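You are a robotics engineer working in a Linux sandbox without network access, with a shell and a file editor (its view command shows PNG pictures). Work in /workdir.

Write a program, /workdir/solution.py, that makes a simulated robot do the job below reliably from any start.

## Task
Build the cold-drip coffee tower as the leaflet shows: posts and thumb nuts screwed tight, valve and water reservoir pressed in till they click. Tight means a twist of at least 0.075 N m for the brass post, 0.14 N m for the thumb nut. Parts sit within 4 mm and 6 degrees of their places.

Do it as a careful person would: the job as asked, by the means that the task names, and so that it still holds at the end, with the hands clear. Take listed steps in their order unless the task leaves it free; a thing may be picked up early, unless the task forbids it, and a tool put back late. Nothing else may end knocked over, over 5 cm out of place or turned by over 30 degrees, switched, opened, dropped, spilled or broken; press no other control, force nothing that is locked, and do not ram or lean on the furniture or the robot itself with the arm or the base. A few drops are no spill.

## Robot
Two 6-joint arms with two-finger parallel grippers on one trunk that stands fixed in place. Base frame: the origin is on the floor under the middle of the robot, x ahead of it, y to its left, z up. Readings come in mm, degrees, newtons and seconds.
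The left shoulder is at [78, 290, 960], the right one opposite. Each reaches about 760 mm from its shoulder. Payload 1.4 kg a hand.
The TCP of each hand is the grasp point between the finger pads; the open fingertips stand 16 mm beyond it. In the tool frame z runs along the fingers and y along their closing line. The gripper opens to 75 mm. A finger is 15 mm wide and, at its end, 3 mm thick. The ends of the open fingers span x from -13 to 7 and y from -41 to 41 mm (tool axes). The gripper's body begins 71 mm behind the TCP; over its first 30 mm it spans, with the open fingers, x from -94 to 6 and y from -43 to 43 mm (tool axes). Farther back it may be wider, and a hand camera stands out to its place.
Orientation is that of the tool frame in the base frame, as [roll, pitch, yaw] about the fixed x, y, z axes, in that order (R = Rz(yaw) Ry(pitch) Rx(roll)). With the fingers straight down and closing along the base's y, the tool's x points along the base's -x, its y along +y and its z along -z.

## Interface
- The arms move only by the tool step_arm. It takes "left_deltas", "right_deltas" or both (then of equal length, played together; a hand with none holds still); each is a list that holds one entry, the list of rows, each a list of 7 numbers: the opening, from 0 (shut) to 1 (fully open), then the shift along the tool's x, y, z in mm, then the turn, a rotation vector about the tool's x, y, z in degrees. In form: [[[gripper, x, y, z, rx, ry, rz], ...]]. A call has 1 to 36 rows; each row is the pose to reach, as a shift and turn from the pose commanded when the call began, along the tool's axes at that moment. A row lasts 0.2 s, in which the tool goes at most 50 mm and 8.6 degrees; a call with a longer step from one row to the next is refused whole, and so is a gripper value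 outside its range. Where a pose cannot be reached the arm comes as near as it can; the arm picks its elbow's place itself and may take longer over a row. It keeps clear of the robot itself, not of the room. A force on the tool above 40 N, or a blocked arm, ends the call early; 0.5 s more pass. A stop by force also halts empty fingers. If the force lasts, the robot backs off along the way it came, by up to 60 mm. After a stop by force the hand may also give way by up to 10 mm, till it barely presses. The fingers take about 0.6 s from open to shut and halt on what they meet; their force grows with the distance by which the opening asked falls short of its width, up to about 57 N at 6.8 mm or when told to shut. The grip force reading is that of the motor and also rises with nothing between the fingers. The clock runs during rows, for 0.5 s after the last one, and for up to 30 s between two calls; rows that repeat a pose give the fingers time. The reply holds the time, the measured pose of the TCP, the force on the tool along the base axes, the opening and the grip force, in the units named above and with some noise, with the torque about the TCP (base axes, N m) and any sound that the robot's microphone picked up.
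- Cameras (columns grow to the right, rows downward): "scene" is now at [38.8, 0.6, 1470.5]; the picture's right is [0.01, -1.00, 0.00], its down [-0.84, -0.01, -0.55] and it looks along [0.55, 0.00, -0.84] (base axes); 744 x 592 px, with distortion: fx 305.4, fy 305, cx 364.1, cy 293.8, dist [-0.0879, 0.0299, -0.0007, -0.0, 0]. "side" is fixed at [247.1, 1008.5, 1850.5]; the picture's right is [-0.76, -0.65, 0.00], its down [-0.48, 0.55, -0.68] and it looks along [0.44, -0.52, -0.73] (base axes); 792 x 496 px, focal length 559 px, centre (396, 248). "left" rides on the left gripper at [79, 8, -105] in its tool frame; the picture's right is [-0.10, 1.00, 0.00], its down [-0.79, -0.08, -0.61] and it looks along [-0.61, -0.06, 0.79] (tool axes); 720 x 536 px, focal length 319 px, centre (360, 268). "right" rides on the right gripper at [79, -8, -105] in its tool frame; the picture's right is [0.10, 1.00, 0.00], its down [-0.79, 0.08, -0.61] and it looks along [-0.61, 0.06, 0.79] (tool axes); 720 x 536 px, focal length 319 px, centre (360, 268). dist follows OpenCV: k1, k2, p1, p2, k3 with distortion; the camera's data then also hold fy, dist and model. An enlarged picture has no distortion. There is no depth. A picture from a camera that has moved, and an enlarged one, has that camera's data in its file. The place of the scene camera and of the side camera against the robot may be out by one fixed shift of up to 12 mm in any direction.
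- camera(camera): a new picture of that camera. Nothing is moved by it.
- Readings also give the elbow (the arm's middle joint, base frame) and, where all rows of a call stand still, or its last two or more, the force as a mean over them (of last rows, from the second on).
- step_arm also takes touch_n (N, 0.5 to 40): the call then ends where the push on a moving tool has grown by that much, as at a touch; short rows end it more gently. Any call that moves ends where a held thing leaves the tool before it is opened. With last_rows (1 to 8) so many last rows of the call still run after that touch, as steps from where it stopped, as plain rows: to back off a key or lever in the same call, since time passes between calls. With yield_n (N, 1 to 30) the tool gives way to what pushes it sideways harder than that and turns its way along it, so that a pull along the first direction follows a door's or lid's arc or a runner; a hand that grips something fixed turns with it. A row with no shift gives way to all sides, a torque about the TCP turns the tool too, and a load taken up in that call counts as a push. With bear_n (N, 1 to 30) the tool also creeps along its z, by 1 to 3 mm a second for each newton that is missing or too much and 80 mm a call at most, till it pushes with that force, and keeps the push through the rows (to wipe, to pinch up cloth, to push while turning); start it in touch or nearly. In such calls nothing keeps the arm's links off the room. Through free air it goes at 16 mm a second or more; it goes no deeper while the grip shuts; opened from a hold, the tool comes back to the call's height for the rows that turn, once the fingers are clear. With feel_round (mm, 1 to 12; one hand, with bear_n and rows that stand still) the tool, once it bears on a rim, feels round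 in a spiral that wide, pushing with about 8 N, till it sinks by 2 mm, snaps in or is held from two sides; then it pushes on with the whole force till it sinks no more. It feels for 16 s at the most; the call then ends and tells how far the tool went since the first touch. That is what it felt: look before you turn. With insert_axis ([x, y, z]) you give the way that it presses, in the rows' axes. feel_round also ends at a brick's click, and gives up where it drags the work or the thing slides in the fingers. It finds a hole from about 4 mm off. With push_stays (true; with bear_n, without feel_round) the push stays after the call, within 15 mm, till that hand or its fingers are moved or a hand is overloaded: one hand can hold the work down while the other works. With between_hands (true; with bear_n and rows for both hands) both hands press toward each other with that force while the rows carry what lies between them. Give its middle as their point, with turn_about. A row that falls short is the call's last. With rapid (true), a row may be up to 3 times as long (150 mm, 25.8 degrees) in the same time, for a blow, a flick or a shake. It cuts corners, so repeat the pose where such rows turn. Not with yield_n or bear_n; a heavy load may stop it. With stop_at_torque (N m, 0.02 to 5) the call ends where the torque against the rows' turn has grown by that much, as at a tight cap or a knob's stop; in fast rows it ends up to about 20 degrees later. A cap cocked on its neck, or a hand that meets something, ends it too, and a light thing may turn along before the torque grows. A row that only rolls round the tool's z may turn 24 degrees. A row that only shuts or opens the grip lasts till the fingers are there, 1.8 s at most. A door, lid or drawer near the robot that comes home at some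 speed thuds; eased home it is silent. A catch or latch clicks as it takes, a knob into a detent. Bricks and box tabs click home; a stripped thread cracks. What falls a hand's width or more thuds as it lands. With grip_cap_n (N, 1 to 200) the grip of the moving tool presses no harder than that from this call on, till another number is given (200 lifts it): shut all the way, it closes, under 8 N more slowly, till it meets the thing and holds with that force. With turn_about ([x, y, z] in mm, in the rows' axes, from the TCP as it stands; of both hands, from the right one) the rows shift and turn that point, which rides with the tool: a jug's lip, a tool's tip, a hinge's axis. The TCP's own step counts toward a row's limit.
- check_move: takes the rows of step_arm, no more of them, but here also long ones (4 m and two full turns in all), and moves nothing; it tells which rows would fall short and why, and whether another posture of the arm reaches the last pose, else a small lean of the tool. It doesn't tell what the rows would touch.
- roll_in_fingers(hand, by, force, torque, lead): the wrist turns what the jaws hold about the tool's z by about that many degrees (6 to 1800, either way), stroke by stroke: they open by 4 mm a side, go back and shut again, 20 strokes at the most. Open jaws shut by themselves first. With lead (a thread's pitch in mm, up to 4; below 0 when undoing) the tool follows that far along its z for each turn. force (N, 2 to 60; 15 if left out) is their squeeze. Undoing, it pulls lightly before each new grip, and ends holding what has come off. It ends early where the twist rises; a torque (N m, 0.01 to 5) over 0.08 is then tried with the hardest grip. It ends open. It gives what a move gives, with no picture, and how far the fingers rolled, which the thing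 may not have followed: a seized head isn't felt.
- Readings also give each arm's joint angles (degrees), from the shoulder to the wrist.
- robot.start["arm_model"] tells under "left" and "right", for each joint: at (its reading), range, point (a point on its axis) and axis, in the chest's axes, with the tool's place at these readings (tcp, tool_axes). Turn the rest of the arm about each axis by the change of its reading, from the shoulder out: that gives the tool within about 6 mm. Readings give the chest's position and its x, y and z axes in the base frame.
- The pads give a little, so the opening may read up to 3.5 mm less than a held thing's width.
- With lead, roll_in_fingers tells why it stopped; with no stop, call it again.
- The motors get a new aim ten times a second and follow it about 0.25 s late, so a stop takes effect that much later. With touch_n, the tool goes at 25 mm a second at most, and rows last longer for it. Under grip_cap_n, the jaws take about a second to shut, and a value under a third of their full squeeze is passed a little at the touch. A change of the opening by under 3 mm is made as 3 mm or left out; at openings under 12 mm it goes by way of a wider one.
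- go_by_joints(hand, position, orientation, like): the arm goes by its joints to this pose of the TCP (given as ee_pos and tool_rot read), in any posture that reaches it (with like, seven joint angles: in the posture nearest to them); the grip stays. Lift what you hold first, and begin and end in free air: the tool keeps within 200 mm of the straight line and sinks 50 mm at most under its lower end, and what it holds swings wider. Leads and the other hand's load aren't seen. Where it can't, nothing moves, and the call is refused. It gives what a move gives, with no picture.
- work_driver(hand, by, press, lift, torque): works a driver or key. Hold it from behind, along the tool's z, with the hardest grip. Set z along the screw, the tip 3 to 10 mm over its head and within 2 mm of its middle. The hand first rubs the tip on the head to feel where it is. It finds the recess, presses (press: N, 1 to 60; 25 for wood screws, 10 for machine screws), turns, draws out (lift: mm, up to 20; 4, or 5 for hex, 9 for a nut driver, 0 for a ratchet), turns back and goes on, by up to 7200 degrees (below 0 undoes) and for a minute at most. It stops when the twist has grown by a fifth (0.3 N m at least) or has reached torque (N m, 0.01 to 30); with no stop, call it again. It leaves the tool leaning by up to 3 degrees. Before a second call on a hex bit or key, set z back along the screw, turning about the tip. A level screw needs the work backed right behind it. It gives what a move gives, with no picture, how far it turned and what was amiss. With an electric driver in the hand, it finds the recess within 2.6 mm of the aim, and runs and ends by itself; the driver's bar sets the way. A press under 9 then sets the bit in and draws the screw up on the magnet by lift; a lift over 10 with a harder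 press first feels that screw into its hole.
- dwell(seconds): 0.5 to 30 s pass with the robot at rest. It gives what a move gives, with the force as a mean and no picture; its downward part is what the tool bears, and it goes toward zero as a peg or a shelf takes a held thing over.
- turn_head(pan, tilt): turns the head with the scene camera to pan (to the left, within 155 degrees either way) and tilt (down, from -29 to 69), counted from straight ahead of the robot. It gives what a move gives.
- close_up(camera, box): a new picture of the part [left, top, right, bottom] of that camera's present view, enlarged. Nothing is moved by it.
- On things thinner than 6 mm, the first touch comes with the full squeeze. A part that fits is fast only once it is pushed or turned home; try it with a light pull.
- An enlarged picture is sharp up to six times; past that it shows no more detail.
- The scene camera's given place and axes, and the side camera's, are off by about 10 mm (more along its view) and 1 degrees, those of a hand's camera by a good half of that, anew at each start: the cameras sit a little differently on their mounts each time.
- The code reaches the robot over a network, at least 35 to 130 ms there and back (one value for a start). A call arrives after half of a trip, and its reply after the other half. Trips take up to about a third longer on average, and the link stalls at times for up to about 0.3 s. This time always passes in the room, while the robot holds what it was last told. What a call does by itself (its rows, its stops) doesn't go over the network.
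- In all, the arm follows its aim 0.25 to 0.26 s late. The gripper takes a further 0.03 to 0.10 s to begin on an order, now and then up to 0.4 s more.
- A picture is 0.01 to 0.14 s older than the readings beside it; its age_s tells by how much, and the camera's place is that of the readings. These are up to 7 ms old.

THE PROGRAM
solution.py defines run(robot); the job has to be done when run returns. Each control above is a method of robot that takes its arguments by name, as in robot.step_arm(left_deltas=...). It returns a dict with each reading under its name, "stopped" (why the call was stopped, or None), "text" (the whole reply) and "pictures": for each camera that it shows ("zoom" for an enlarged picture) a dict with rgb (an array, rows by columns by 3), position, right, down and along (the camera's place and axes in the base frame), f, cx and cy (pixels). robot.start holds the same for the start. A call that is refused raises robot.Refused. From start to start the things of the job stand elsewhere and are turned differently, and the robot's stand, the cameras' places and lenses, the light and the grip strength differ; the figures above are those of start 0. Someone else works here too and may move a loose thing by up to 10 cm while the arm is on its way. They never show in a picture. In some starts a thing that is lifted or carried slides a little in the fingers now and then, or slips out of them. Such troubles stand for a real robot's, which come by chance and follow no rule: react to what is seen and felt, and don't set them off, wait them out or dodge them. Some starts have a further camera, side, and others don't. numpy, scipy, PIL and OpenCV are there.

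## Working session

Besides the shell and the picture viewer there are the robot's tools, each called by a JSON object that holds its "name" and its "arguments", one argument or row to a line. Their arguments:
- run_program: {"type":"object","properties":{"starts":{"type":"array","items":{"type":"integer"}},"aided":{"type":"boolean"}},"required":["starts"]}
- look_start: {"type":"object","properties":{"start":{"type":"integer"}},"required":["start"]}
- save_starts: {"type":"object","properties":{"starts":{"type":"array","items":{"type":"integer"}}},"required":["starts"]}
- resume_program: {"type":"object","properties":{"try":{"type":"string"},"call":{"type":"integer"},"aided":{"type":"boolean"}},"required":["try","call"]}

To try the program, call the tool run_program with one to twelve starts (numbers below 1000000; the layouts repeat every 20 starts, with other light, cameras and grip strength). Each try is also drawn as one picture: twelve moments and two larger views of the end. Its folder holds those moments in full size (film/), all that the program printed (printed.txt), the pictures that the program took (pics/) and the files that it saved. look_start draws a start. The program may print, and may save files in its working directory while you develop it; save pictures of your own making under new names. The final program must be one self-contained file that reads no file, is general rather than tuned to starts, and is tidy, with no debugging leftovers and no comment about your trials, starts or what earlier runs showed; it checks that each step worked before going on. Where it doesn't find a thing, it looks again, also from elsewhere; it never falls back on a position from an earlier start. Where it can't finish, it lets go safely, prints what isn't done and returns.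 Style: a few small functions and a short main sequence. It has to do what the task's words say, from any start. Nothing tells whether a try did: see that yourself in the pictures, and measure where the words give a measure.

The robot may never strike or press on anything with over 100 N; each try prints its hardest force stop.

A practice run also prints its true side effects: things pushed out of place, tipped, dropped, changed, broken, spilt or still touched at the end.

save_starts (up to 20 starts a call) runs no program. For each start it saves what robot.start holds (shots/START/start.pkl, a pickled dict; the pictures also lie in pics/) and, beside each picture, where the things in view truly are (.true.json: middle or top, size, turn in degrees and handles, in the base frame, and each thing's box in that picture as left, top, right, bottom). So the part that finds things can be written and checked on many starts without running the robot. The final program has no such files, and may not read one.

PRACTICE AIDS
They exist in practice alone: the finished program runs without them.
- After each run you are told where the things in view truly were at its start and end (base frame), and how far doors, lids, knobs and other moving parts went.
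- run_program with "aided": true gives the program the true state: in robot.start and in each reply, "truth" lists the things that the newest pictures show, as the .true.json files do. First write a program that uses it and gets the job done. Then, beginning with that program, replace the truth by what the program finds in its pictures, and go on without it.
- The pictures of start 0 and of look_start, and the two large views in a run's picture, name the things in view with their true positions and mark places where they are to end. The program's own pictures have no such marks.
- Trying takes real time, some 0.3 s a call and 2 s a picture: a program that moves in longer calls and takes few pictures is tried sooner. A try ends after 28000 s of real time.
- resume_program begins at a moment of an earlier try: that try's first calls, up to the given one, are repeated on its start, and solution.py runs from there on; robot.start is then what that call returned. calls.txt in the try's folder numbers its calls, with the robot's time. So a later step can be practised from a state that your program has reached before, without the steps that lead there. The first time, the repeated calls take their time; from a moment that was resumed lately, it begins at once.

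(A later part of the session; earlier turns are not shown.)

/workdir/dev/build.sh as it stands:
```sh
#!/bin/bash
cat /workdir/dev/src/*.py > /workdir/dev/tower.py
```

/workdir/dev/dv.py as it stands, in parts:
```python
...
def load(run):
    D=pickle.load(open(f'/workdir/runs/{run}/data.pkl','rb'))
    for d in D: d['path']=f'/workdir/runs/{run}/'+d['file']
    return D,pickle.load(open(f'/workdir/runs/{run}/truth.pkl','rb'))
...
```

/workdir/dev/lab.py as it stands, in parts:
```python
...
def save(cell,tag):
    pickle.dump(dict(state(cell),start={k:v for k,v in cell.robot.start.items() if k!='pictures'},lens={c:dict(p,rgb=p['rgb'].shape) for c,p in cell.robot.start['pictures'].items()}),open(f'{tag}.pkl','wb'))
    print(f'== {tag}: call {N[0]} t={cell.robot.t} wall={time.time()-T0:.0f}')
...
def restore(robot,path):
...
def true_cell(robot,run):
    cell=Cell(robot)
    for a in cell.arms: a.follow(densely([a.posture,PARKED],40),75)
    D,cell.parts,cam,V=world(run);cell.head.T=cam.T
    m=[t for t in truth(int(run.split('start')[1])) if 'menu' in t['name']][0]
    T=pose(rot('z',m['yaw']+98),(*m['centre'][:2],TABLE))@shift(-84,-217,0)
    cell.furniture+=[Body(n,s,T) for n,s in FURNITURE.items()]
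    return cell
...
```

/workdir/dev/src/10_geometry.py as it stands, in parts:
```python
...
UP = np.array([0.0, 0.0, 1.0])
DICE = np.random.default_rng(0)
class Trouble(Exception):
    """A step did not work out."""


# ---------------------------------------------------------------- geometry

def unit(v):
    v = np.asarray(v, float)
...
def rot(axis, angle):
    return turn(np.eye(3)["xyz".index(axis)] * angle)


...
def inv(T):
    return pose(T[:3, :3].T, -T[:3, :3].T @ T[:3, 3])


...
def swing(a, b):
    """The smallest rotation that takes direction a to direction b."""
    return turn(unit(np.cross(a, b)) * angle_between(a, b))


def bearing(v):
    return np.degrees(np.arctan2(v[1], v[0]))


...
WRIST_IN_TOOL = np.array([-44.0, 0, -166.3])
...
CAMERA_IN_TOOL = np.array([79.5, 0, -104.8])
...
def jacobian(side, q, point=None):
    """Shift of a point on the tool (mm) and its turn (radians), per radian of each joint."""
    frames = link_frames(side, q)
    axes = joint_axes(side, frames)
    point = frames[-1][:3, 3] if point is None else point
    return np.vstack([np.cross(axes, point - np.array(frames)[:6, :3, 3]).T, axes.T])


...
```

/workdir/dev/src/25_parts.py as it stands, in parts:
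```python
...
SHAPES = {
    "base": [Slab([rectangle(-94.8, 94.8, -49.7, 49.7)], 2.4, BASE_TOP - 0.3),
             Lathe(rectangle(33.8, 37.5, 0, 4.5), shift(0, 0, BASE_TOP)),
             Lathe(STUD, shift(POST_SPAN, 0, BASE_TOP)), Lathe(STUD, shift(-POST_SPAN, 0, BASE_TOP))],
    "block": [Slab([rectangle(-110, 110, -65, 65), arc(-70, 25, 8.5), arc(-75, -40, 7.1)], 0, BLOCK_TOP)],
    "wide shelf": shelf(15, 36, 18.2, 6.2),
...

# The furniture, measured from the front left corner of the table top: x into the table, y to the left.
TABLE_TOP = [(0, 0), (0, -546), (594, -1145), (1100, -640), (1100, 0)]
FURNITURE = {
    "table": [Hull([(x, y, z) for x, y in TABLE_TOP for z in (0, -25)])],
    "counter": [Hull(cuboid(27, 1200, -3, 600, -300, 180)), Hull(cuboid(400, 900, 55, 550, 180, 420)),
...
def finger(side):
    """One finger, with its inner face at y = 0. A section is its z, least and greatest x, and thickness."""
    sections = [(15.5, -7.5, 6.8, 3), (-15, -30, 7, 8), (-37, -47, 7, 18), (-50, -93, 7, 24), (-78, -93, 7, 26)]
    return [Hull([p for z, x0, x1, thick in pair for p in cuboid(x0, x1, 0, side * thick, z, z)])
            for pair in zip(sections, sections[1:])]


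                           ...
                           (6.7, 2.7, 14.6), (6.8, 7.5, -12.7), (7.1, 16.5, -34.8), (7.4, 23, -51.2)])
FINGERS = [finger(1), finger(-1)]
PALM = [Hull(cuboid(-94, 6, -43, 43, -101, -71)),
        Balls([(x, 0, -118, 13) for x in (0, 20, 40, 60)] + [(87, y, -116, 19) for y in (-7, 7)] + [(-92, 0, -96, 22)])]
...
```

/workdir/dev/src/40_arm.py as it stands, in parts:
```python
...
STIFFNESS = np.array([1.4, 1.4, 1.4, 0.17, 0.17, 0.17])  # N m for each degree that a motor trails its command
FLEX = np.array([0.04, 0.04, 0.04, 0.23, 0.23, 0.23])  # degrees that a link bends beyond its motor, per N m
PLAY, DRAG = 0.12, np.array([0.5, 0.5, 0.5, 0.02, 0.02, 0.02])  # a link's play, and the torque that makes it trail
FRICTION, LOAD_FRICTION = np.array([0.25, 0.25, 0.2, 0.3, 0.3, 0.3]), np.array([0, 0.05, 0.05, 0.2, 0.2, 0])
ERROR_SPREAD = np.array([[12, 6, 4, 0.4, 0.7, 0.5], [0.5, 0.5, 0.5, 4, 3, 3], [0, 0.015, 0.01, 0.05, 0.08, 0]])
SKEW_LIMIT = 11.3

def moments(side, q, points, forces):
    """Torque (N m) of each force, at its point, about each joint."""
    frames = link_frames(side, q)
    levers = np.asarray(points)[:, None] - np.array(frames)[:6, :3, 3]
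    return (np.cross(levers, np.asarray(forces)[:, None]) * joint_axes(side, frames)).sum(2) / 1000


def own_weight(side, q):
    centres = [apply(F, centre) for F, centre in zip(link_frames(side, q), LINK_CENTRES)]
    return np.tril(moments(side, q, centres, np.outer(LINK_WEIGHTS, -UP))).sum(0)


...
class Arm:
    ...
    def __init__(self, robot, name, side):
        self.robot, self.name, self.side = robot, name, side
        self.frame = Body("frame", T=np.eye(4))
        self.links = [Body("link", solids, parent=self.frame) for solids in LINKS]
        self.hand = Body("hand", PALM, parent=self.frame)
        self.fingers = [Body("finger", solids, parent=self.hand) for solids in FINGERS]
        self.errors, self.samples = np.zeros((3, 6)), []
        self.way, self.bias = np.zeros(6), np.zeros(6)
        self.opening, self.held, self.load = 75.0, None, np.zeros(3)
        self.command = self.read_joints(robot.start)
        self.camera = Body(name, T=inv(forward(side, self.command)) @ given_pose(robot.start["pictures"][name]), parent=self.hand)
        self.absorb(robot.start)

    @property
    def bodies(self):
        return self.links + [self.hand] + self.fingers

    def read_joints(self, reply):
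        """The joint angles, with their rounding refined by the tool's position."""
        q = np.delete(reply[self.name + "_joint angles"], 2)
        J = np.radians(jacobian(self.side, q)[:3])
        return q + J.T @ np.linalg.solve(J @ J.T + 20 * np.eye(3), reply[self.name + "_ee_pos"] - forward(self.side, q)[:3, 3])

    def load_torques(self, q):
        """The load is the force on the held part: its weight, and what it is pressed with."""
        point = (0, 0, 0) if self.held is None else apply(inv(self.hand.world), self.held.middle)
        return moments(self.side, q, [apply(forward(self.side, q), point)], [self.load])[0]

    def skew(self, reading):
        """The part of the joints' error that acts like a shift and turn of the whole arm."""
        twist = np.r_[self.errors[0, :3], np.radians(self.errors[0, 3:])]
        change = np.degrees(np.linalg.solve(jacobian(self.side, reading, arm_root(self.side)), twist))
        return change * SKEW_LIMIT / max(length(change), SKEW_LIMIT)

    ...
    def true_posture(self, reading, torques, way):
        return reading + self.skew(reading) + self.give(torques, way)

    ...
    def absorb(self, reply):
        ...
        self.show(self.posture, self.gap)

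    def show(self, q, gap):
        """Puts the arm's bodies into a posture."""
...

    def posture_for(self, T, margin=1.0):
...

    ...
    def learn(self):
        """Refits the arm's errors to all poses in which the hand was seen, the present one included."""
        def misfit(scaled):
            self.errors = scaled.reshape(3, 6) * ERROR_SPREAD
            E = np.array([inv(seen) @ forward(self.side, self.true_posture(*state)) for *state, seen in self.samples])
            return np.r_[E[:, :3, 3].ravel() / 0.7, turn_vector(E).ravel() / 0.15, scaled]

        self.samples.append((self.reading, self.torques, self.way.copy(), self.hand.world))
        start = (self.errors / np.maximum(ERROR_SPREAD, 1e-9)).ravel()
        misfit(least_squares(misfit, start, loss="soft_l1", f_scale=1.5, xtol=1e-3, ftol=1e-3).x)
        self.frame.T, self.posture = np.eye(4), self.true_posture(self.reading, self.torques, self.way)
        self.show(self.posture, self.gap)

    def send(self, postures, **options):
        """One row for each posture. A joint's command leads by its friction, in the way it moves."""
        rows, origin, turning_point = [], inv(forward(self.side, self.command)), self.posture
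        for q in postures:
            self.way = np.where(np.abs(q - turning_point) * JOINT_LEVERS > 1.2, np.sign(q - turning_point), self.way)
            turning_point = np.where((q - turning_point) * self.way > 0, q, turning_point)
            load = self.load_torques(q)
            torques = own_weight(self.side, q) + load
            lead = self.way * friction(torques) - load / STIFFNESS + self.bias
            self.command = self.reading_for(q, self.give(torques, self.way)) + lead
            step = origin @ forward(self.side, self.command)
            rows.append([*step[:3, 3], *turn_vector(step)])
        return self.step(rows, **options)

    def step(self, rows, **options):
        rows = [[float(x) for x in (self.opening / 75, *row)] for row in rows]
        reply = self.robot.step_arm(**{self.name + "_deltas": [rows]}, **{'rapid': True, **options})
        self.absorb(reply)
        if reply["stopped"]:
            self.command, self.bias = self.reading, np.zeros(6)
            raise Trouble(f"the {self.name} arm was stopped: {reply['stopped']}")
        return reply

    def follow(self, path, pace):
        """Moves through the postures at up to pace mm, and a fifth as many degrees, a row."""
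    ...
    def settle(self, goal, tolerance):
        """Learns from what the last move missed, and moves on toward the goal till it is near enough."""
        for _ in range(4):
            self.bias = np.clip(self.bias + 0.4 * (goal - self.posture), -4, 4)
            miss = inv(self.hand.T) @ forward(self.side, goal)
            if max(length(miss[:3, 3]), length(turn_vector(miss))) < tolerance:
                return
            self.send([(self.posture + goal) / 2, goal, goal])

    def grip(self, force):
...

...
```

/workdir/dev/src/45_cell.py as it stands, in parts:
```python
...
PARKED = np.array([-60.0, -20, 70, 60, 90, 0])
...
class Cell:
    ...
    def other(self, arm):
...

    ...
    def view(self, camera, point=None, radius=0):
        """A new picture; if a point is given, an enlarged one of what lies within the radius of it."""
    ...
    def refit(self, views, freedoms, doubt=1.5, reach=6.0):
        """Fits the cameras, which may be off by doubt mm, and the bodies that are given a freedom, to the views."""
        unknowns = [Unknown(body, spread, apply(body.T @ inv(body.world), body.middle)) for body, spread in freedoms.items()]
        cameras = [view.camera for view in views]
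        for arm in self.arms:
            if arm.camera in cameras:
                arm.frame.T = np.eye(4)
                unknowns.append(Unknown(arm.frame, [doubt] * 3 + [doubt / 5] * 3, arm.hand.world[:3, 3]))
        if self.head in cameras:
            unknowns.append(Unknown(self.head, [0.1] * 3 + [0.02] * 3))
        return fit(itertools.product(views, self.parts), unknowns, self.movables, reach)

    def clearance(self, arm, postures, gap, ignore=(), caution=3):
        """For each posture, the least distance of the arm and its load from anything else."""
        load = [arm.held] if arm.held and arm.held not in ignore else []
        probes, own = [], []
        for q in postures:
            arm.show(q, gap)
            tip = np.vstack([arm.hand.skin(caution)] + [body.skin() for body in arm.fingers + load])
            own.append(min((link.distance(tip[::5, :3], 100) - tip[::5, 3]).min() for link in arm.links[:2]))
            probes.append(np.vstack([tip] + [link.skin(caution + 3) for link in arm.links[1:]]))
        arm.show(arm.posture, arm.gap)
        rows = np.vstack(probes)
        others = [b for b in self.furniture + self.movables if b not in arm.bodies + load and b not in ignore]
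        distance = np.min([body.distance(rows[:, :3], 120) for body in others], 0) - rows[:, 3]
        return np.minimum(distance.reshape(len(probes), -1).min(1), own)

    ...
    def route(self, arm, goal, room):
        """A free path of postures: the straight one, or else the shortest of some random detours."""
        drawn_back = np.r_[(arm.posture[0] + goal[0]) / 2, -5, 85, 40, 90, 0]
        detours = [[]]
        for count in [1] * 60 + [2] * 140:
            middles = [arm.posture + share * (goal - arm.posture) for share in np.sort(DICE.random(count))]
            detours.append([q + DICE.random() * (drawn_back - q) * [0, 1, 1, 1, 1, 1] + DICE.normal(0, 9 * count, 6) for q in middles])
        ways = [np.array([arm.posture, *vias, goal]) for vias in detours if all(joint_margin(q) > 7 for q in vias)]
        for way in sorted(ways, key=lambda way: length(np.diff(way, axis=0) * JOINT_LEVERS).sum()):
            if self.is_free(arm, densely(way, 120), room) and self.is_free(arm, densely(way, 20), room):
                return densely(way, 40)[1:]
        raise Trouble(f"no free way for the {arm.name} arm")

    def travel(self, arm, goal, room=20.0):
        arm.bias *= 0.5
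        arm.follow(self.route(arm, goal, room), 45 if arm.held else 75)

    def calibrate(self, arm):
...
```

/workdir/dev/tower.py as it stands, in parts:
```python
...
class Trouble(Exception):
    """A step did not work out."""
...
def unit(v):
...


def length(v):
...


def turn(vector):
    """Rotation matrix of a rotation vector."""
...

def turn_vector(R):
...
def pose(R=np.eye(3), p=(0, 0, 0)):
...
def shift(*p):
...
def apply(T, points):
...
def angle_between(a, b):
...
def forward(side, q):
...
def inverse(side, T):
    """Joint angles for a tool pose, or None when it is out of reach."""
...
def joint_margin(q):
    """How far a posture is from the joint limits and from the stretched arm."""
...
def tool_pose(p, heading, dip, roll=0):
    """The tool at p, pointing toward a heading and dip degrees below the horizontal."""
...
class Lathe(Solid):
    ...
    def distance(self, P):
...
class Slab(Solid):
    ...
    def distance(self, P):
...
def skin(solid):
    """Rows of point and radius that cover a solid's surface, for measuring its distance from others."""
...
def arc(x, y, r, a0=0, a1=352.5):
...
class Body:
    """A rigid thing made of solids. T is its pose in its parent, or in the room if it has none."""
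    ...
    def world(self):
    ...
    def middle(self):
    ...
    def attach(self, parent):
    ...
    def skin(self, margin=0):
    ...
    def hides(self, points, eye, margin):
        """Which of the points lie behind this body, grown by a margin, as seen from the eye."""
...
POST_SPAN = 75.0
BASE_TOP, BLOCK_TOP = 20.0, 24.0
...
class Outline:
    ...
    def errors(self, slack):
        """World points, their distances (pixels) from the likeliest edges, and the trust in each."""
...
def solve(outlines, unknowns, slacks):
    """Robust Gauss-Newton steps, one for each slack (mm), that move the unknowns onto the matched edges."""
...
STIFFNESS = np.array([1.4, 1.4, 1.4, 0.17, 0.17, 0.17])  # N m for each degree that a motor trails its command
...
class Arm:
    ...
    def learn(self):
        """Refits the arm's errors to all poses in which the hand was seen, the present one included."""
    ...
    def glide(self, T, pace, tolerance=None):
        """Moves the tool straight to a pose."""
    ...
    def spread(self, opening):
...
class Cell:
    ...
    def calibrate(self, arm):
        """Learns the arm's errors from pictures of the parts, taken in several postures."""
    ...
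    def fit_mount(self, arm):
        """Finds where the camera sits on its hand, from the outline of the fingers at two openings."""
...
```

```bash
cd /workdir/dev; export OMP_NUM_THREADS=1 OPENBLAS_NUM_THREADS=1
python - <<'E'
s=open('src/40_arm.py').read()
s=s.replace('''ERROR_SPREAD = np.array([[12, 6, 4, 0.4, 0.7, 0.5], [0.5, 0.5, 0.5, 4, 3, 3], [0, 0.015, 0.01, 0.05, 0.08, 0]])
''','''ERROR_SPREAD = np.array([[10, 10, 1.5, 0.2, 0.2, 1],  # the arm's place against the scene camera's map
                         [0.4, 0.4, 0.4, 4, 3, 3],  # offsets of the joints
                         [0, 0.006, 0.006, 0.03, 0.04, 0],  # more flex
                         [12, 6, 4, 0.3, 0.7, 0.4]])  # skew
''')
s=s.replace("FLEX = np.array([0.04, 0.04, 0.04, 0.23, 0.23, 0.23])","FLEX = np.array([0.04, 0.048, 0.031, 0.23, 0.25, 0.23])")
s=s.replace("np.zeros((3, 6)), []","np.zeros((4, 6)), []").replace("twist = np.r_[self.errors[0, :3], np.radians(self.errors[0, 3:])]","twist = np.r_[self.errors[3, :3], np.radians(self.errors[3, 3:])]")
s=s.replace('''    def read_joints(''','''    @property
    def root(self):
        return pose(turn(self.errors[0, 3:]), self.errors[0, :3] + TABLE * UP) @ shift(-TABLE * UP)

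    def read_joints(''')
s=s.replace('''            self.errors = scaled.reshape(3, 6) * ERROR_SPREAD
            E = np.array([inv(seen) @ forward(self.side, self.true_posture(*state)) for *state, seen in self.samples])
            return np.r_[E[:, :3, 3].ravel() / 0.7, turn_vector(E).ravel() / 0.15, scaled]

''','''            self.errors = scaled.reshape(4, 6) * ERROR_SPREAD
            root = self.root
            E = np.array([inv(seen) @ root @ forward(self.side, self.true_posture(*state)) for *state, seen in self.samples])
            off = forward(self.side, self.true_posture(q, own_weight(self.side, q), np.zeros(6))) - truest
            return np.r_[E[:, :3, 3].ravel() / 0.7, turn_vector(E).ravel() / 0.15, off[:3, 3] / 1.5, scaled]

        truest = tool_pose((420, 300 * self.side, 810), 0, 85)  # where the readings are nearest to the truth
        q = inverse(self.side, truest)
''')
s=s.replace("self.frame.T, self.posture = np.eye(4), self.true","self.frame.T, self.posture = self.root, self.true")
s=s.replace('''        reply = self.robot.step_arm(**{self.name + "_deltas": [rows]}, **{'rapid': True, **options})
        self.absorb(reply)
        if reply["stopped"]:
            self.command, self.bias = self.reading, np.zeros(6)
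            raise Trouble(f"the {self.name} arm was stopped: {reply['stopped']}")
        return reply
''','''        reply = self.robot.step_arm(**{self.name + "_deltas": [rows]}, rapid=True, **options)
        self.absorb(reply)
        if reply["stopped"]:
            self.relax()
            raise Trouble(f"the {self.name} arm was stopped: {reply['stopped']}")
        return reply

    def relax(self):
        """Commands the pose that the arm reads, so that it pushes nothing and the command is known again."""
        self.command, self.way = self.reading, np.zeros(6)
        T = forward(self.side, self.command)
        angles = Rotation.from_matrix(T[:3, :3]).as_euler("xyz", degrees=True)
        with contextlib.suppress(self.robot.Refused):
            self.absorb(self.robot.go_by_joints(hand=self.name, position=T[:3, 3].tolist(), orientation=angles.tolist(),
                                                like=np.insert(self.command, 2, 0).tolist()))
''')
s=s.replace('''        point = (0, 0, 0) if self.held is None else apply(inv(self.hand.world), self.held.middle)
        return moments(self.side, q, [apply(forward(self.side, q), point)], [self.load])[0]
''','''        point = FINGERTIP if self.held is None else apply(inv(self.hand.world), self.held.middle)
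        weight = 0 if self.held is None else WEIGHTS.get(self.held.name, 0.3)
        return moments(self.side, q, [apply(forward(self.side, q), point)], [(push - weight) * UP])[0]
''').replace('''    def load_torques(self, q):
        """The load is the force on the held part: its weight, and what it is pressed with."""
''','''    def load_torques(self, q, push):
        """The torques from the held part's weight, and from pushing down with it or with the fingertips."""
''').replace("self.opening, self.held, self.load = 75.0, None, np.zeros(3)","self.opening, self.held, self.push = 75.0, None, 0.0")
s=s.replace('''    def send(self, postures, **options):
        """One row for each posture. A joint's command leads by its friction, in the way it moves."""
        rows, origin, turning_point = [], inv(forward(self.side, self.command)), self.posture
        for q in postures:
''','''    def send(self, postures, push=0.0):
        """One row for each posture. A joint's command leads by its friction, in the way it moves, and by its load."""
        rows, origin, turning_point = [], inv(forward(self.side, self.command)), self.posture
        for q, self.push in zip(postures, np.linspace(self.push, push, len(postures) + 1)[1:]):
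''').replace("load = self.load_torques(q)","load = self.load_torques(q, self.push)").replace("return self.step(rows, **options)\n\n    def step","return self.step(rows)\n\n    def step")
s=s.replace("self.command, self.way = self.reading, np.zeros(6)","self.command, self.way, self.push = self.reading, np.zeros(6), 0.0")
s=s.replace("self.bias = np.clip(self.bias + 0.4 * (goal - self.posture), -4, 4)","self.bias = np.clip(self.bias + 0.4 * (goal - self.posture), -BIAS_LIMIT, BIAS_LIMIT)").replace("SKEW_LIMIT = 11.3","SKEW_LIMIT, BIAS_LIMIT = 11.3, np.array([0.6, 1.2, 1.2, 3, 2, 1.5])")
open('src/40_arm.py','w').write(s)
s=open('src/45_cell.py').read()
s=s.replace("arm.frame.T = np.eye(4)","arm.frame.T = arm.root")
s=s.replace('''        arm.bias *= 0.5
        arm.follow(self.route(arm, goal, room), 45 if arm.held else 75)
''','''        if goal is None:
            raise Trouble(f"the {arm.name} arm cannot reach that far")
        arm.follow(self.route(arm, goal, room), 45 if arm.held else 75)
        arm.settle(goal, 15)

    def park(self, arm):
        if length(arm.posture - PARKED) > 5:
            self.travel(arm, PARKED)
''')
s=s.replace('''    def clearance(''','''    def look(self, arm, point, freedoms, reach=6.0):
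        """Refits to pictures of the point from the arm's own camera, and from the others that have it in view."""
        views = [self.view(arm.camera), self.view(self.head, point, 130)]
        helper = self.other(arm).camera
        if angle_between(apply(inv(helper.world), point), UP) < 42:
            views.append(self.view(helper, point, 95))
        return self.refit(views, freedoms, reach / 4, reach)

    def clearance(''')
open('src/45_cell.py','w').write(s)
s=open('src/25_parts.py').read()
s=s.replace('''}


# The furniture''','''}
WEIGHTS = {"post": 1.0, "flask": 0.8, "reservoir": 0.6}

# The furniture''').replace("FINGERS = [finger(1), finger(-1)]","FINGERS, FINGERTIP = [finger(1), finger(-1)], np.array([6.0, 0, 15])")
open('src/25_parts.py','w').write(s)
E
cat > src/50_grips.py <<'E'
# ---------------------------------------------------------------- choosing grips

Grip = collections.namedtuple("Grip", "tool width cost")  # the tool's pose in the part's frame
Reach = collections.namedtuple("Reach", "cost arm grip tool away")  # a grip put on a part; open fingers come from away

# Where a round part may be pinched: height, diameter, and how far from the TCP toward the fingertips.
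PINCHES = {
    "post": [(70, 15.8, 2), (45, 15.8, 2), (125, 11, 2), (170, 11, 2)],
    "flask": [(26, 64, 2)],
    "chamber": [(45, 52, 2)],
    "filter": [(33, 11, 9), (2, 43, 6)],
    "spreader": [(14.5, 54, 8), (3.5, 42.6, 9)],
    "nut": [(14.5, 21.8, 7)],
    "valve": [(38, 32, 6), (43, 32, 9), (27, 32, 9), (12, 13, 9)],
    "reservoir": [(55, 58, 2), (75, 58, 6), (41, 58, 6), (7, 15.4, 9)],
    "cover": [(25, 16, 9), (13, 60, 9), (8, 60, 8)],
}
DIPS = (-90, -60, -45, -30, -15, 0, 10, 20, 30, 38, 45, 52, 60, 75, 90)


def pinch(point, heading, dip, roll, depth):
    return tool_pose(point, heading, dip, roll) @ shift(0, 0, -depth)


def gripper(T, gap):
    hand = Body("hand", PALM, T)
    return [hand] + [Body("finger", solids, shift(0, side * gap / 2, 0), hand) for solids, side in zip(FINGERS, (1, -1))]


def apart(bodies, others):
    rows = np.vstack([body.skin() for body in bodies])
    return min((other.distance(rows[:, :3], 60) - rows[:, 3]).min() for other in others)


@functools.cache
def grips(name):
    """The grips that a part allows, the best first."""
    if name in PINCHES:
        found = [Grip(pinch((0, 0, height), 0, dip, roll, depth), width, 6 * rank + abs(dip - 45) / 8 + roll / 60)
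                 for rank, (height, width, depth) in enumerate(PINCHES[name]) for dip in DIPS for roll in (0, 180)]
    else:
        found = [Grip(pinch((x, y, 6), heading, 0, roll, 0), 12, abs(heading - 90) / 15 + abs(x) / 6)
                 for x, y in ((0, -32 if name == "wide shelf" else -23), (45, -10), (-45, -10))
                 for heading in (50, 70, 90, 110, 130) for roll in (90, -90)]
        found += [Grip(pinch((x, 0, 2.8 + 9.5 * np.cos(np.radians(dip - 45))), heading, dip, 0, 9), 30, x / 20 + abs(dip - 70) / 15)
                  for x in (58, 74) for heading in (0, 180) for dip in (45, 60, 75, 90)]
    part = Body(name, SHAPES[name], np.eye(4))
    return sorted((g for g in found if apart(gripper(g.tool, g.width + 3), [part]) > 0.8), key=lambda g: g.cost)


@functools.cache
def symmetries(name):
    return [pose(rot("z", angle)) for angle in range(0, 360, 10 if name in PINCHES else 180)]


def open_gap(grip):
    return min(grip.width + 14, 75)


def held_grip(arm):
    return Grip(inv(arm.held.T), arm.gap + 0.6, 0)


@contextlib.contextmanager
def supposing(thing, **values):
    """Gives attributes other values for a while."""
    before = {key: getattr(thing, key) for key in values}
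    vars(thing).update(values)
    try:
        yield
    finally:
        vars(thing).update(before)


@contextlib.contextmanager
def posed(arm, q, gap):
    """Shows the arm in another posture for a while."""
    arm.show(q, gap)
    try:
        yield
    finally:
        arm.show(arm.posture, arm.gap)


def strain(postures):
    """A cost that grows as postures near the joint limits or bend the wrist aside."""
    if any(q is None for q in postures):
        return np.inf
    return 30 / min(joint_margin(q) for q in postures) + abs(postures[0][4] - 90) / 20 + abs(postures[0][5]) / 60


def find_reach(cell, arm, grip, part, place, lift):
    """The easiest free way to have this grip on the part at a place, and lift mm above it."""
    tools = [place @ S @ grip.tool for S in symmetries(part.name)]
    postures = [[arm.posture_for(shift(0, 0, z) @ T, 2.5) for z in (0, lift)] for T in tools]
    costs = [strain(pair) for pair in postures]
    free = functools.partial(cell.clearance, arm, caution=6, ignore=cell.other(arm).bodies)
    with supposing(part, T=place, parent=None), supposing(arm, held=None):
        for k in np.argsort(costs)[:np.isfinite(costs).sum()]:
            if free(postures[k][:1], open_gap(grip))[0] < 1.2:
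                continue
            with supposing(part, T=shift(0, 0, -1000)):
                if free(postures[k][1:], grip.width + 3)[0] < 1.2:
                    continue
            for away in 50 * unit([UP - 2 * tools[k][:3, 2], -tools[k][:3, 2], UP]):
                way = [arm.posture_for(shift(away * share) @ tools[k], 2.5) for share in (0.15, 0.35, 0.65, 1)]
                if strain(way) < np.inf and (free(way, open_gap(grip)) > [1.2, 1.2, 2, 4]).all():
                    return Reach(costs[k] + grip.cost / 2, arm, grip, tools[k], away)


def find_meeting(cell, part, give, take):
    """Where one hand can pass the part to the other: the giver's posture, and the taker's Reach."""
    giver, taker, back = give.arm, take.arm, shift(0, 0, -50)
    holding = [body for z in (0, -20) for body in gripper(give.grip.tool @ shift(0, 0, z), open_gap(give.grip))]
    tools = [S @ take.grip.tool for S in symmetries(part.name)]
    gaps = [apart(gripper(T, open_gap(take.grip)) + gripper(T @ shift(0, 0, -20), take.grip.width), holding) for T in tools]
    roomy = [(T, gap) for T, gap in zip(tools, gaps) if gap > 5]
    choices = []
    for R, (T, gap) in zip(Rotation.random(2000, 0).as_matrix(), itertools.cycle(roomy)):
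        place = pose(R, DICE.uniform((330, -80, 980), (480, 80, 1100))) @ shift(-part.solids[0].box.mean(0))
        if (place @ T)[0, 2] > -0.2 and (place @ give.grip.tool)[0, 2] > -0.2:
            pairs = [[arm.posture_for(place @ tool @ step, 8) for step in (np.eye(4), back)]
                     for arm, tool in ((giver, give.grip.tool), (taker, T))]
            choices.append((sum(map(strain, pairs)) + 150 / gap, place, place @ T, pairs))
    for cost, place, tool, (giving, taking) in sorted(choices, key=lambda choice: choice[0])[:40]:
        if cost < np.inf and cell.clearance(giver, giving, 75, taker.bodies + [part]).min() > 25:
            with posed(giver, giving[0], give.grip.width), supposing(part, T=place, parent=None), supposing(taker, held=None):
                others = [body for body in cell.parts + cell.furniture if body is not part]
                if (cell.clearance(taker, taking, open_gap(take.grip)).min() > 1.2 and apart([part], others) > 25
                        and cell.clearance(taker, taking, 75, giver.fingers + [giver.hand, part]).min() > 25):
                    return giving[0], Reach(cost, taker, take.grip, tool, -50 * tool[:3, 2])


def plan_grips(cell, part, goal, lift):
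    """The grips that bring the part to its goal, first to last; from one to the next it is handed over."""
    def reaches(place, height):
        found = (find_reach(cell, arm, grip, part, place, height) for grip in grips(part.name) for arm in cell.arms)
        return (reach for reach in found if reach)

    def cheapest(reaches, count):
        return [reach for arm in cell.arms for reach in sorted((r for r in reaches if r.arm is arm), key=lambda r: r.cost)[:count]]

    starts = [Reach(0, arm, held_grip(arm), None, None) for arm in cell.arms if arm.held is part]
    ends, direct = [], []
    for end in reaches(goal, lift):
        ends.append(end)
        start = not starts and find_reach(cell, end.arm, end.grip, part, part.world, PICK_LIFT)
        direct += [start._replace(cost=start.cost + end.cost)] if start else []
        if direct and min(reach.cost for reach in direct) < end.grip.cost + 5:
            break
    if direct:
        return [min(direct, key=lambda reach: reach.cost)]
    pairs = list(itertools.product(starts or cheapest(list(reaches(part.world, PICK_LIFT)), 8), cheapest(ends, 12)))
    plans = [[start, end] for start, end in pairs if start.arm is not end.arm]
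    plans += [[start, Reach(30 + 10 * DICE.random(), cell.other(end.arm), grip, None, None), end]
              for start, end in pairs if start.arm is end.arm for grip in grips(part.name)]
    meetings, best = {}, (np.inf, None)
    for plan in sorted(plans, key=lambda plan: sum(reach.cost for reach in plan)):
        cost = sum(reach.cost for reach in plan)
        if cost + 12 * (len(plan) - 1) > best[0] or len(meetings) > (40 if best[1] else 300):
            break
        for give, take in zip(plan, plan[1:]):
            key = give.arm.name, id(give.grip), id(take.grip)
            if key not in meetings and cost < np.inf:
                meetings[key] = find_meeting(cell, part, give, take)
            cost += meetings[key][1].cost if meetings.get(key) else np.inf
        best = min(best, (cost, plan), key=lambda choice: choice[0])
    return best[1]


E
sed -i 's/^DIPS = /PICK_LIFT = 35\nDIPS = /' src/50_grips.py
```

```text
(no output)
```

```bash
cd /workdir/dev; export OMP_NUM_THREADS=1 OPENBLAS_NUM_THREADS=1; rm src/70_steps.py
cat > src/70_handling.py <<'E'
# ---------------------------------------------------------------- handling the parts

Seat = collections.namedtuple("Seat", "height rest gates")

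# A part's height over the base's top, how much higher it rests till it is screwed or pressed home,
# and the heights over its seat at which it meets something that it has to be lined up with.
SEATS = {"post": Seat(0, 4, [11]), "flask": Seat(0, 0, [4.5]), "wide shelf": Seat(88, 0, [136, 116]),
         "chamber": Seat(85, 0, [15]), "filter": Seat(104, 0, [47]), "spreader": Seat(144, 0, [7]),
         "narrow shelf": Seat(204, 0, [20]), "nut": Seat(216, 4, [8]), "valve": Seat(194, 3, [22]),
         "reservoir": Seat(225, 3, [17]), "cover": Seat(303, 0, [7])}

# How far a part may have shifted (mm) and turned (degrees) since it was last seen.
HELD, RESTING, NUDGED = np.array([2, 1, 2, 2, 3, 2]), np.array([2, 2, 2, 2, 2, 2]), np.array([0.7, 0.7, 0.05, 0.05, 0.05, 0.5])


def watch(cell, arm, point):
    """Brings the other hand to where its camera sees the point from another side."""
    helper, seen_along = cell.other(arm), bearing(point - arm.camera.world[:3, 3])
    choices = []
    for heading, dip, distance in itertools.product(range(-110, 111, 10), (30, 42, 55, 70), (220, 280, 350, 430)):
        T = tool_pose(point, heading, dip) @ shift(-CAMERA_IN_TOOL - distance * unit([-0.3, 0, 1]))
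        q = helper.posture_for(T, 6)
        if q is not None:
            choices.append((distance / 100 + 5 * abs(np.cos(np.radians(heading - seen_along))) + strain([q]) / 4, T, q))
    near = point + arc(0, 0, 12)[::6] @ np.eye(3)[:2]
    for _, T, q in sorted(choices, key=lambda choice: choice[0]):
        hidden = any(body.hides(near, apply(T, CAMERA_IN_TOOL), 2).any() for body in arm.bodies)
        if not hidden and cell.clearance(helper, [q], 75)[0] > 50:
            helper.opening = 75.0
            with contextlib.suppress(NoWay):
                return cell.travel(helper, q)


def sight(cell, arm, part, freedom, point=None):
    """Measures a part's pose anew, and the base's with it."""
    for reach in (6, 18):
        before = part.T, cell.base.T
        freedoms = {cell.base: NUDGED, part: freedom * reach / 6}
        if cell.look(arm, part.middle if point is None else point, freedoms, reach)[part].share > 0.4:
            return
        part.T, cell.base.T = before
    raise Trouble(f"the {part.name} is not where it was expected")


def grasp(arm, grip, force=30):
    arm.grip(force)
    if not -5 < arm.gap - grip.width < 3:
        arm.spread(open_gap(grip))
        raise Trouble(f"the {arm.name} hand did not get its grip")


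def pick(cell, part, reach):
    arm, before = reach.arm, part.world
    arm.opening = min(reach.grip.width + 30, 75)
    cell.travel(arm, arm.posture_for(shift(reach.away) @ reach.tool))
    sight(cell, arm, part, 2 * NUDGED)
    if length(part.world[:3, 3] - before[:3, 3]) > 5:
        raise Trouble(f"the {part.name} has been moved")
    arm.opening = open_gap(reach.grip)
    arm.glide(part.world @ inv(before) @ reach.tool, 12, 1.3)
    grasp(arm, reach.grip)
    arm.held = part
    part.attach(arm.hand)
    arm.glide(shift(0, 0, PICK_LIFT) @ arm.hand.world, 8)


def hand_over(cell, part, giver, take):
    """Passes the part to the other hand."""
    sight(cell, giver, part, HELD)
    give = Reach(0, giver, held_grip(giver), None, None)
    meeting = find_meeting(cell, part, give, take)
    if not meeting:
        raise Trouble(f"the hands cannot meet at the {part.name}")
    taker, take = take.arm, meeting[1]
    with posed(giver, meeting[0], giver.gap):
        local = inv(part.world) @ take.tool
    cell.travel(giver, meeting[0])
    taker.opening = open_gap(take.grip)
    cell.travel(taker, taker.posture_for(shift(take.away) @ take.tool))
    for back in (18, 0):
        sight(cell, taker, part, HELD)
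        taker.glide(part.world @ local @ shift(0, 0, -back), 12, 1.2)
    grasp(taker, take.grip)
    giver.spread(open_gap(give.grip))
    giver.held, taker.held = None, part
    part.attach(taker.hand)
    giver.glide(giver.hand.world @ shift(0, 0, -50), 12)
    cell.park(giver)
    sight(cell, taker, part, HELD)


def fetch(cell, part, goal, lift):
    """Gets the part into a hand that can take it to its goal, and returns that hand's Reach there."""
    for arm in cell.arms:
        reach = arm.held is part and find_reach(cell, arm, held_grip(arm), part, goal, lift)
        if reach:
            return reach
    plan = plan_grips(cell, part, goal, lift)
    if not plan:
        raise Trouble(f"no grip brings the {part.name} to its place")
    if plan[0].arm.held is not part:
        pick(cell, part, plan[0])
    for give, take in zip(plan, plan[1:]):
        hand_over(cell, part, give.arm, take)
    arm = plan[-1].arm
    return find_reach(cell, arm, held_grip(arm), part, goal, lift) or find_reach(cell, arm, plan[-1].grip, part, goal, lift)


def seat_of(cell, part, x):
    """The pose of the part in the tower, turned as little from its present one as its symmetry allows."""
    seat, R = cell.base.world @ shift(x, 0, BASE_TOP + SEATS[part.name].height), part.world[:3, :3]
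    if part.name in PINCHES:
        return pose(swing(R[:, 2], seat[:3, 2]) @ R, seat[:3, 3])
    return min((seat @ S for S in symmetries(part.name)), key=lambda T: length(turn_vector(R.T @ T[:3, :3])))


def off_seat(cell, part, x):
    """How far the part is beside its seat and over it (mm), and how far it is turned from it (degrees)."""
    miss = inv(seat_of(cell, part, x)) @ part.world
    ends = np.outer([-1, 1], [0 if part.name in PINCHES else POST_SPAN, 0, 0])
    return length((apply(miss, ends) - ends)[:, :2]).max(), miss[2, 3], length(turn_vector(miss))


def hold_over(cell, arm, x, offset, pace, tolerance=None):
    """Moves the held part to an offset from its seat, looks, and tells how it is off the seat."""
    part = arm.held
    arm.glide(shift(offset) @ seat_of(cell, part, x) @ inv(part.T), pace, tolerance)
    sight(cell, arm, part, HELD, part.world[:3, 3])
    return off_seat(cell, part, x)


def pass_gate(cell, arm, x, gate, rest):
    """Lines the held part up over a gate and lowers it through; where it catches, lifts it and tries again."""
    through = max(gate - 11, rest - 2)
    for attempt in range(10):
        aim = np.r_[DICE.normal(0, 0.15 * attempt, 2), 0]
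        for _ in range(3):
            aside, height, turned = hold_over(cell, arm, x, aim + (gate + 4) * UP, 8, 0.9)
            if aside < 0.9 + length(aim) and turned < 1.5:
                break
        aside, height, turned = hold_over(cell, arm, x, aim + through * UP, 4)
        if height < max(gate - 5, (gate + rest) / 2) and turned < 4:
            return
    raise Trouble(f"the {arm.held.name} does not go in")


def set_in(cell, part, x):
    """Fetches a part and lowers it onto its seat; returns the Reach of the hand that still holds it."""
    seat = SEATS[part.name]
    lift = seat.gates[0] + 20
    reach = fetch(cell, part, shift(0, 0, seat.rest) @ seat_of(cell, part, x), lift)
    arm = reach.arm
    cell.travel(arm, arm.posture_for(shift(0, 0, lift) @ reach.tool))
    watch(cell, arm, seat_of(cell, part, x)[:3, 3] + seat.gates[0] * UP)
    sight(cell, arm, part, HELD, part.world[:3, 3])
    for gate in seat.gates:
        pass_gate(cell, arm, x, gate, seat.rest)
    for height in np.arange(seat.rest - 2, seat.gates[-1] - 11, 36)[::-1]:
        hold_over(cell, arm, x, height * UP, 6)
    return reach


def let_go(cell, reach):
    arm = reach.arm
    arm.held.attach(cell.base)
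    arm.held = None
    arm.spread(open_gap(reach.grip))
    arm.glide(shift(reach.away) @ arm.hand.world, 10)


E
cat > src/80_fastening.py <<'E'
# ---------------------------------------------------------------- screwing and pressing

Sweep = collections.namedtuple("Sweep", "score arm grip headings")


def find_hold(cell, arm):
    """A pose in which the shut fingertips touch the base, with the hand well over to its own side."""
    choices = []
    for x, y, heading, dip in itertools.product((-52, 0, 52), (-20, 20), range(-90, 91, 15), (42, 55, 70)):
        T = tool_pose(apply(cell.base.world, (x, y, BASE_TOP)), heading, dip) @ shift(-FINGERTIP)
        postures = [arm.posture_for(shift(0, 0, z) @ T, 4) for z in (8, 30)]
        choices.append((strain(postures) - arm.side * (T[1, 3] + apply(T, WRIST_IN_TOOL)[1]) / 20, T, postures))
    for cost, T, postures in sorted(choices, key=lambda choice: choice[0]):
        if cost < np.inf and cell.clearance(arm, postures, 0, cell.other(arm).bodies, 6).min() > 4:
            return T


def find_sweep(cell, arm, part):
    """The grip with which a standing part can be turned farthest in one stroke, and the headings it passes."""
    best, headings = Sweep(0, arm, None, []), np.arange(150, -151, -6)
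    for grip in grips(part.name):
        postures = [arm.posture_for(pose(rot("z", h), part.world[:3, 3]) @ grip.tool, 6) for h in headings]
        free = np.array([q is not None and abs(q[4] - 90) < 68 for q in postures])
        if 6 * free.sum() - grip.cost > max(best.score, 20):
            free[free] = cell.clearance(arm, list(itertools.compress(postures, free)), open_gap(grip), (), 12) > 2.5
            run = max((list(run) for ok, run in itertools.groupby(range(len(free)), free.__getitem__) if ok), key=len, default=[])
            if 6 * len(run) - grip.cost > best.score:
                best = Sweep(6 * len(run) - grip.cost, arm, grip, headings[run])
    return best


def plan_screwing(cell, part):
    """The best Sweep of one hand, and the pose in which the other holds the base down meanwhile."""
    plans = []
    for helper in cell.arms:
        hold = find_hold(cell, helper)
        if hold is not None:
            with posed(helper, helper.posture_for(hold), 0):
                plans.append((find_sweep(cell, cell.other(helper), part), hold))
    if not any(sweep.score for sweep, _ in plans):
        raise Trouble(f"no room to turn the {part.name}")
    return max(plans, key=lambda plan: plan[0].score)


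def swing_round(sweep, part, headings, pace, tolerance=None):
    """Moves the hand round the part's axis through the headings."""
    arm = sweep.arm
    path = [arm.posture_for(pose(rot("z", h), part.world[:3, 3]) @ sweep.grip.tool, -1) for h in headings]
    if any(q is None for q in path):
        raise Trouble(f"the {arm.name} arm cannot turn the {part.name}")
    arm.follow(path, pace)
    if tolerance:
        arm.settle(path[-1], tolerance)


def twist_on(arm, part):
    """The clockwise torque (N m) that the hand puts on the part, from how far the joints give way."""
    return np.linalg.solve(jacobian(arm.side, arm.posture, apply(inv(arm.frame.T), part.middle)).T, STIFFNESS * arm.yielded)[5]


E
python - <<'E'
s=open('src/10_geometry.py').read()
s=s.replace('''    """A step did not work out."""
''','''    """A step did not work out."""


class NoWay(Trouble):
    """No free path was found."""
''')
open('src/10_geometry.py','w').write(s)
s=open('src/45_cell.py').read()
s=s.replace('raise Trouble(f"no free way','raise NoWay(f"no free way')
s=s.replace('''    @property
    def movables''','''    @property
    def base(self):
        return self.named("base")[0]

    def named(self, name):
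        return [part for part in self.parts if part.name == name]

    @property
    def movables''')
open('src/45_cell.py','w').write(s)
E
./build.sh; cat > t25.py <<'E'
from lab import *
cell=restore(None,'/workdir/runs/011_start13/cal.pkl')
for a in cell.arms:
    a.errors=np.zeros((4,6));q,t,w,T=a.samples.pop();a.reading,a.torques,a.way=q,t,w;a.frame.T=np.eye(4);a.hand.T=T;a.learn();print(a.errors);a.posture=PARKED;a.show(PARKED,75)
ORDER=[('post',-75),('post',75),('flask',0),('wide shelf',0),('chamber',0),('filter',0),('spreader',0),('narrow shelf',0),('nut',-75),('nut',75),('valve',0),('reservoir',0),('cover',0)]
for n,x in ORDER:
    p=next(p for p in cell.named(n) if p.parent is None);s=SEATS[n];t=time.time();goal=seat_of(cell,p,x)
    plan=plan_grips(cell,p,shift(0,0,s.rest)@goal,s.gates[0]+20)
    print(n,len(grips(n)),'%.1fs'%(time.time()-t),plan and [(r.arm.name,round(r.cost),r.grip.width,round(r.grip.tool[2,3]),round(angle_between(r.grip.tool[:3,2],UP)-90)) for r in plan])
    p.T=goal;p.attach(cell.base)
    if n in('post','nut'):
        t=time.time();sw,hold=plan_screwing(cell,p);print('   %.1fs'%(time.time()-t),sw.arm.name,sw.grip.tool[2,3].round(),round(angle_between(sw.grip.tool[:3,2],UP)-90),sw.headings[[0,-1]],hold[:3,3],bearing(hold[:3,2]))
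E
python t25.py
```

```text
[[ 0.65 -1.15 -0.13 -0.01 -0.03  0.34]
 [-0.21 -0.14  0.13  4.92 -2.5  -2.83]
 [ 0.   -0.   -0.   -0.   -0.01  0.  ]
 [23.21  1.96 -3.05  0.08 -0.71  0.21]]
[[ 0.49  0.43  0.2  -0.01 -0.05 -0.07]
 [ 0.01 -0.38  0.12 -0.74 -0.02 -1.48]
 [-0.   -0.   -0.   -0.    0.    0.  ]
 [-0.54  0.81  0.44  0.02 -0.34  0.01]]
post 90 0.1s [('right', 5, 15.8, 71, 30)]
   0.8s left 126.0 20 [ 18 -72] [ 631.54 -122.19  774.28] 14.999999999999998
post 90 0.0s [('right', 4, 15.8, 71, 30)]Traceback (most recent call last):
  File "/workdir/dev/t25.py", line 12, in <module>
    t=time.time();sw,hold=plan_screwing(cell,p);print('   %.1fs'%(time.time()-t),sw.arm.name,sw.grip.tool[2,3].round(),round(angle_between(sw.grip.tool[:3,2],UP)-90),sw.headings[[0,-1]],hold[:3,3],bearing(hold[:3,2]))
                          ~~~~~~~~~~~~~^^^^^^^^
  File "/workdir/dev/tower.py", line 1363, in plan_screwing
    raise Trouble(f"no room to turn the {part.name}")
tower.Trouble: no room to turn the post
```

```bash
cd /workdir/dev; export OMP_NUM_THREADS=1 OPENBLAS_NUM_THREADS=1; cat > t26.py <<'E'
exec(open('t25.py').read().split('for n,x in')[0].replace('print(a.errors);',''))
for n,x in ORDER[:2]:
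    p=next(p for p in cell.named(n) if p.parent is None);p.T=seat_of(cell,p,x);p.attach(cell.base)
print([(b.name,b.middle.round()) for b in cell.parts if 'shelf' in b.name or b.name in('base','post')])
for arm in cell.arms:
    C=[]
    for x, y, heading, dip in itertools.product((-52, 0, 52), (-35,-20), range(-90, 91, 15), (35,42, 55, 70)):
        T = tool_pose(apply(cell.base.world, (x, y, BASE_TOP)), heading, dip) @ shift(-FINGERTIP)
        P = [arm.posture_for(shift(0, 0, z) @ T, 4) for z in (8, 30)]
        if strain(P)<np.inf: C.append((x,y,heading,dip,round(cell.clearance(arm, P, 0, cell.other(arm).bodies, 6).min())))
    print(arm.name,C[:40]);s=find_sweep(cell,arm,p);print(s.score,s.headings)
E
python t26.py
```

```text
[('base', array([662., -70., 751.])), ('wide shelf', array([549., -65., 746.])), ('narrow shelf', array([436., -28., 746.])), ('post', array([667.,   5., 872.])), ('post', array([ 657., -145.,  872.]))]
left [(-52, -35, -75, 35, -8), (-52, -35, -60, 35, -23), (-52, -35, -60, 42, -21), (-52, -35, -45, 35, -24), (-52, -35, -45, 42, -25), (-52, -35, -30, 35, -1), (-52, -35, -30, 42, -2), (-52, -35, -15, 35, 7), (-52, -35, -15, 42, 7), (-52, -35, 0, 35, 3), (-52, -35, 0, 42, 7), (-52, -35, 15, 35, 7), (-52, -20, -60, 35, -24), (-52, -20, -45, 35, -15), (-52, -20, -45, 42, -15), (-52, -20, -30, 35, -12), (-52, -20, -30, 42, -13), (-52, -20, -15, 35, 7), (-52, -20, -15, 42, -2), (-52, -20, 0, 35, 7), (-52, -20, 0, 42, -1), (0, -35, -60, 35, -23), (0, -35, -45, 35, 0), (0, -35, -45, 42, 1), (0, -35, -30, 35, 3), (0, -35, -30, 42, 3), (0, -35, -15, 35, 3), (0, -35, -15, 42, 3), (0, -35, 0, 35, 3), (0, -20, -60, 35, -15), (0, -20, -45, 35, -2), (0, -20, -30, 35, 7), (0, -20, -15, 35, 7), (52, -35, -45, 35, 6), (52, -35, -30, 35, 7)]
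36.375 [-12 -18 -24 -30 -36 -42 -48 -54 -60]
right [(-52, -35, -15, 35, 7), (-52, -35, -15, 42, 7), (-52, -35, 0, 35, 3), (-52, -35, 0, 42, 7), (-52, -35, 15, 35, 7), (-52, -35, 15, 42, 7), (-52, -35, 30, 35, 7), (-52, -35, 30, 42, 7), (-52, -35, 45, 35, 0), (-52, -35, 45, 42, 7), (-52, -35, 60, 35, 0), (-52, -35, 60, 42, 7), (-52, -35, 75, 35, -26), (-52, -20, -15, 35, 7), (-52, -20, 0, 35, 7), (-52, -20, 0, 42, -1), (-52, -20, 15, 35, 4), (-52, -20, 15, 42, 3), (-52, -20, 30, 35, 2), (-52, -20, 30, 42, 6), (-52, -20, 45, 35, 0), (-52, -20, 45, 42, 7), (-52, -20, 60, 35, -8), (-52, -20, 60, 42, 6), (0, -35, -30, 35, 3), (0, -35, -30, 42, 3), (0, -35, -15, 35, 3), (0, -35, -15, 42, 3), (0, -35, 0, 35, 3), (0, -35, 0, 42, 3), (0, -35, 0, 55, 3), (0, -35, 15, 35, 3), (0, -35, 15, 42, 3), (0, -35, 15, 55, 3), (0, -35, 30, 35, 3), (0, -35, 30, 42, 3), (0, -35, 30, 55, 3), (0, -35, 45, 35, -12), (0, -35, 45, 42, 3), (0, -35, 45, 55, 2)]
98.875 [ 72  66  60  54  48  42  36  30  24  18  12   6   0  -6 -12 -18 -24 -30 -36 -42]
```

```bash
cd /workdir/dev; export OMP_NUM_THREADS=1 OPENBLAS_NUM_THREADS=1
sed -i 's/itertools.product((-52, 0, 52), (-20, 20), range(-90, 91, 15), (42, 55, 70))/itertools.product((-58, -40, 0, 40, 58), (-26, 26), range(-90, 91, 15), (35, 42, 55, 70))/' src/80_fastening.py; ./build.sh; python t25.py | tail -n +9
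```

```text
post 90 0.1s [('right', 5, 15.8, 71, 30)]
   1.8s left 170.0 10 [ 24 -78] [ 677.07 -131.11  774.1 ] 14.999999999999998
post 90 0.0s [('right', 4, 15.8, 71, 30)]
   1.5s right 171.0 20 [ 72 -30] [630.9   -7.9  773.26] -14.999999999999998
flask 30 0.1s [('right', 6, 64, 27, 38)]
wide shelf 44 1.1s [('right', 6, 30, 20, 75), ('left', 4, 12, 6, 0)]
chamber 30 0.0s [('right', 4, 52, 46, 38)]
filter 53 1.9s None
spreader 30 0.0s [('right', 5, 54, 19, 38)]
narrow shelf 44 1.1s [('right', 4, 30, 20, 75), ('left', 4, 12, 6, 0)]
nut 30 0.1s [('right', 8, 21.8, 17, 20)]
   0.6s left 14.0 0 [ 18 -78] [ 624.66 -110.28  773.32] 14.999999999999998
nut 30 0.0s [('right', 4, 21.8, 19, 38)]
   0.5s right 17.0 20 [ 66 -36] [631.79  -5.77 773.26] -29.999999999999996
valve 98 0.1s [('right', 7, 32, 40, 20)]
reservoir 98 0.4s [('right', 12, 58, 77, 20)]
cover 76 9.0s [('left', 2, 16, 33, 60), ('right', 8, 60, 11, -15)]
```

```bash
cd /workdir/dev; cat >> lab.py <<'E'
START=int(os.getcwd().split('start')[-1]) if 'start' in os.getcwd() else None
def latest(tag,start=None):
    import glob;return sorted(glob.glob(f'/workdir/runs/*_start{start or START}/{tag}.pkl'))[-1]
def note(*a):
    with open('moves.txt','a') as f: print(N[0],'##',*a,file=f)
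_off=tower.off_seat
def off_seat(cell,part,x):
    r=_off(cell,part,x);note(part.name,'aside %.1f height %.1f turned %.1f'%r);return r
tower.off_seat=off_seat
E
cat > exp1.py <<'E'
from lab import *
@guarded
def run(robot):
    cell=true_cell(robot,f'006_start{START}')
    for a in cell.arms: cell.fit_mount(a);cell.calibrate(a);cell.park(a)
    save(cell,'cal')
    p=cell.named('post')[0];x=-75
    reach=set_in(cell,p,x);let_go(cell,reach);sight(cell,reach.arm,p,RESTING);print(off_seat(cell,p,x))
    for a in cell.arms: cell.park(a)
    save(cell,'stand')
    sw,hold=plan_screwing(cell,p);a=sw.arm;h=cell.other(a)
    h.opening=0;cell.travel(h,h.posture_for(shift(0,0,30)@hold));sight(cell,h,cell.base,NUDGED)
    h.glide(shift(0,0,4)@hold,10,1.2);q=h.posture_for(hold);h.follow([q],4);h.send([q]*8,12)
    a.opening=open_gap(sw.grip);H=sw.headings;m=len(H)//2
    T=pose(rot('z',H[m]),p.world[:3,3])@sw.grip.tool
    cell.travel(a,a.posture_for(T@shift(0,0,-50)));sight(cell,a,p,[.3,.3,1,.3,.3,0]);a.glide(pose(rot('z',H[m]),p.world[:3,3])@sw.grip.tool,12,1.5)
    for hs in (H[m:],H[m:][::-1],H[:m][::-1]):
        swing_round(sw,p,hs,50);sight(cell,a,p,[.1,.1,.3,.1,.1,0]);a.learn()
    save(cell,'ready')
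    for k in range(14):
        swing_round(sw,p,H[:1],10,1.0);a.grip(15)
        swing_round(sw,p,H[:m+1],45);t1=twist_on(a,p);swing_round(sw,p,H[m:],45);t2=twist_on(a,p)
        a.spread(open_gap(sw.grip));swing_round(sw,p,H[::-1],70);sight(cell,a,p,[.1,.1,1,.1,.1,0])
        print(k,'tw %.2f %.2f'%(t1,t2),'h %.1f'%off_seat(cell,p,x)[1],cell.base.T[:2,3].round(1),'%.1f'%bearing(cell.base.T[:3,0]))
    save(cell,'turned')
E
```

```text
(no output)
```

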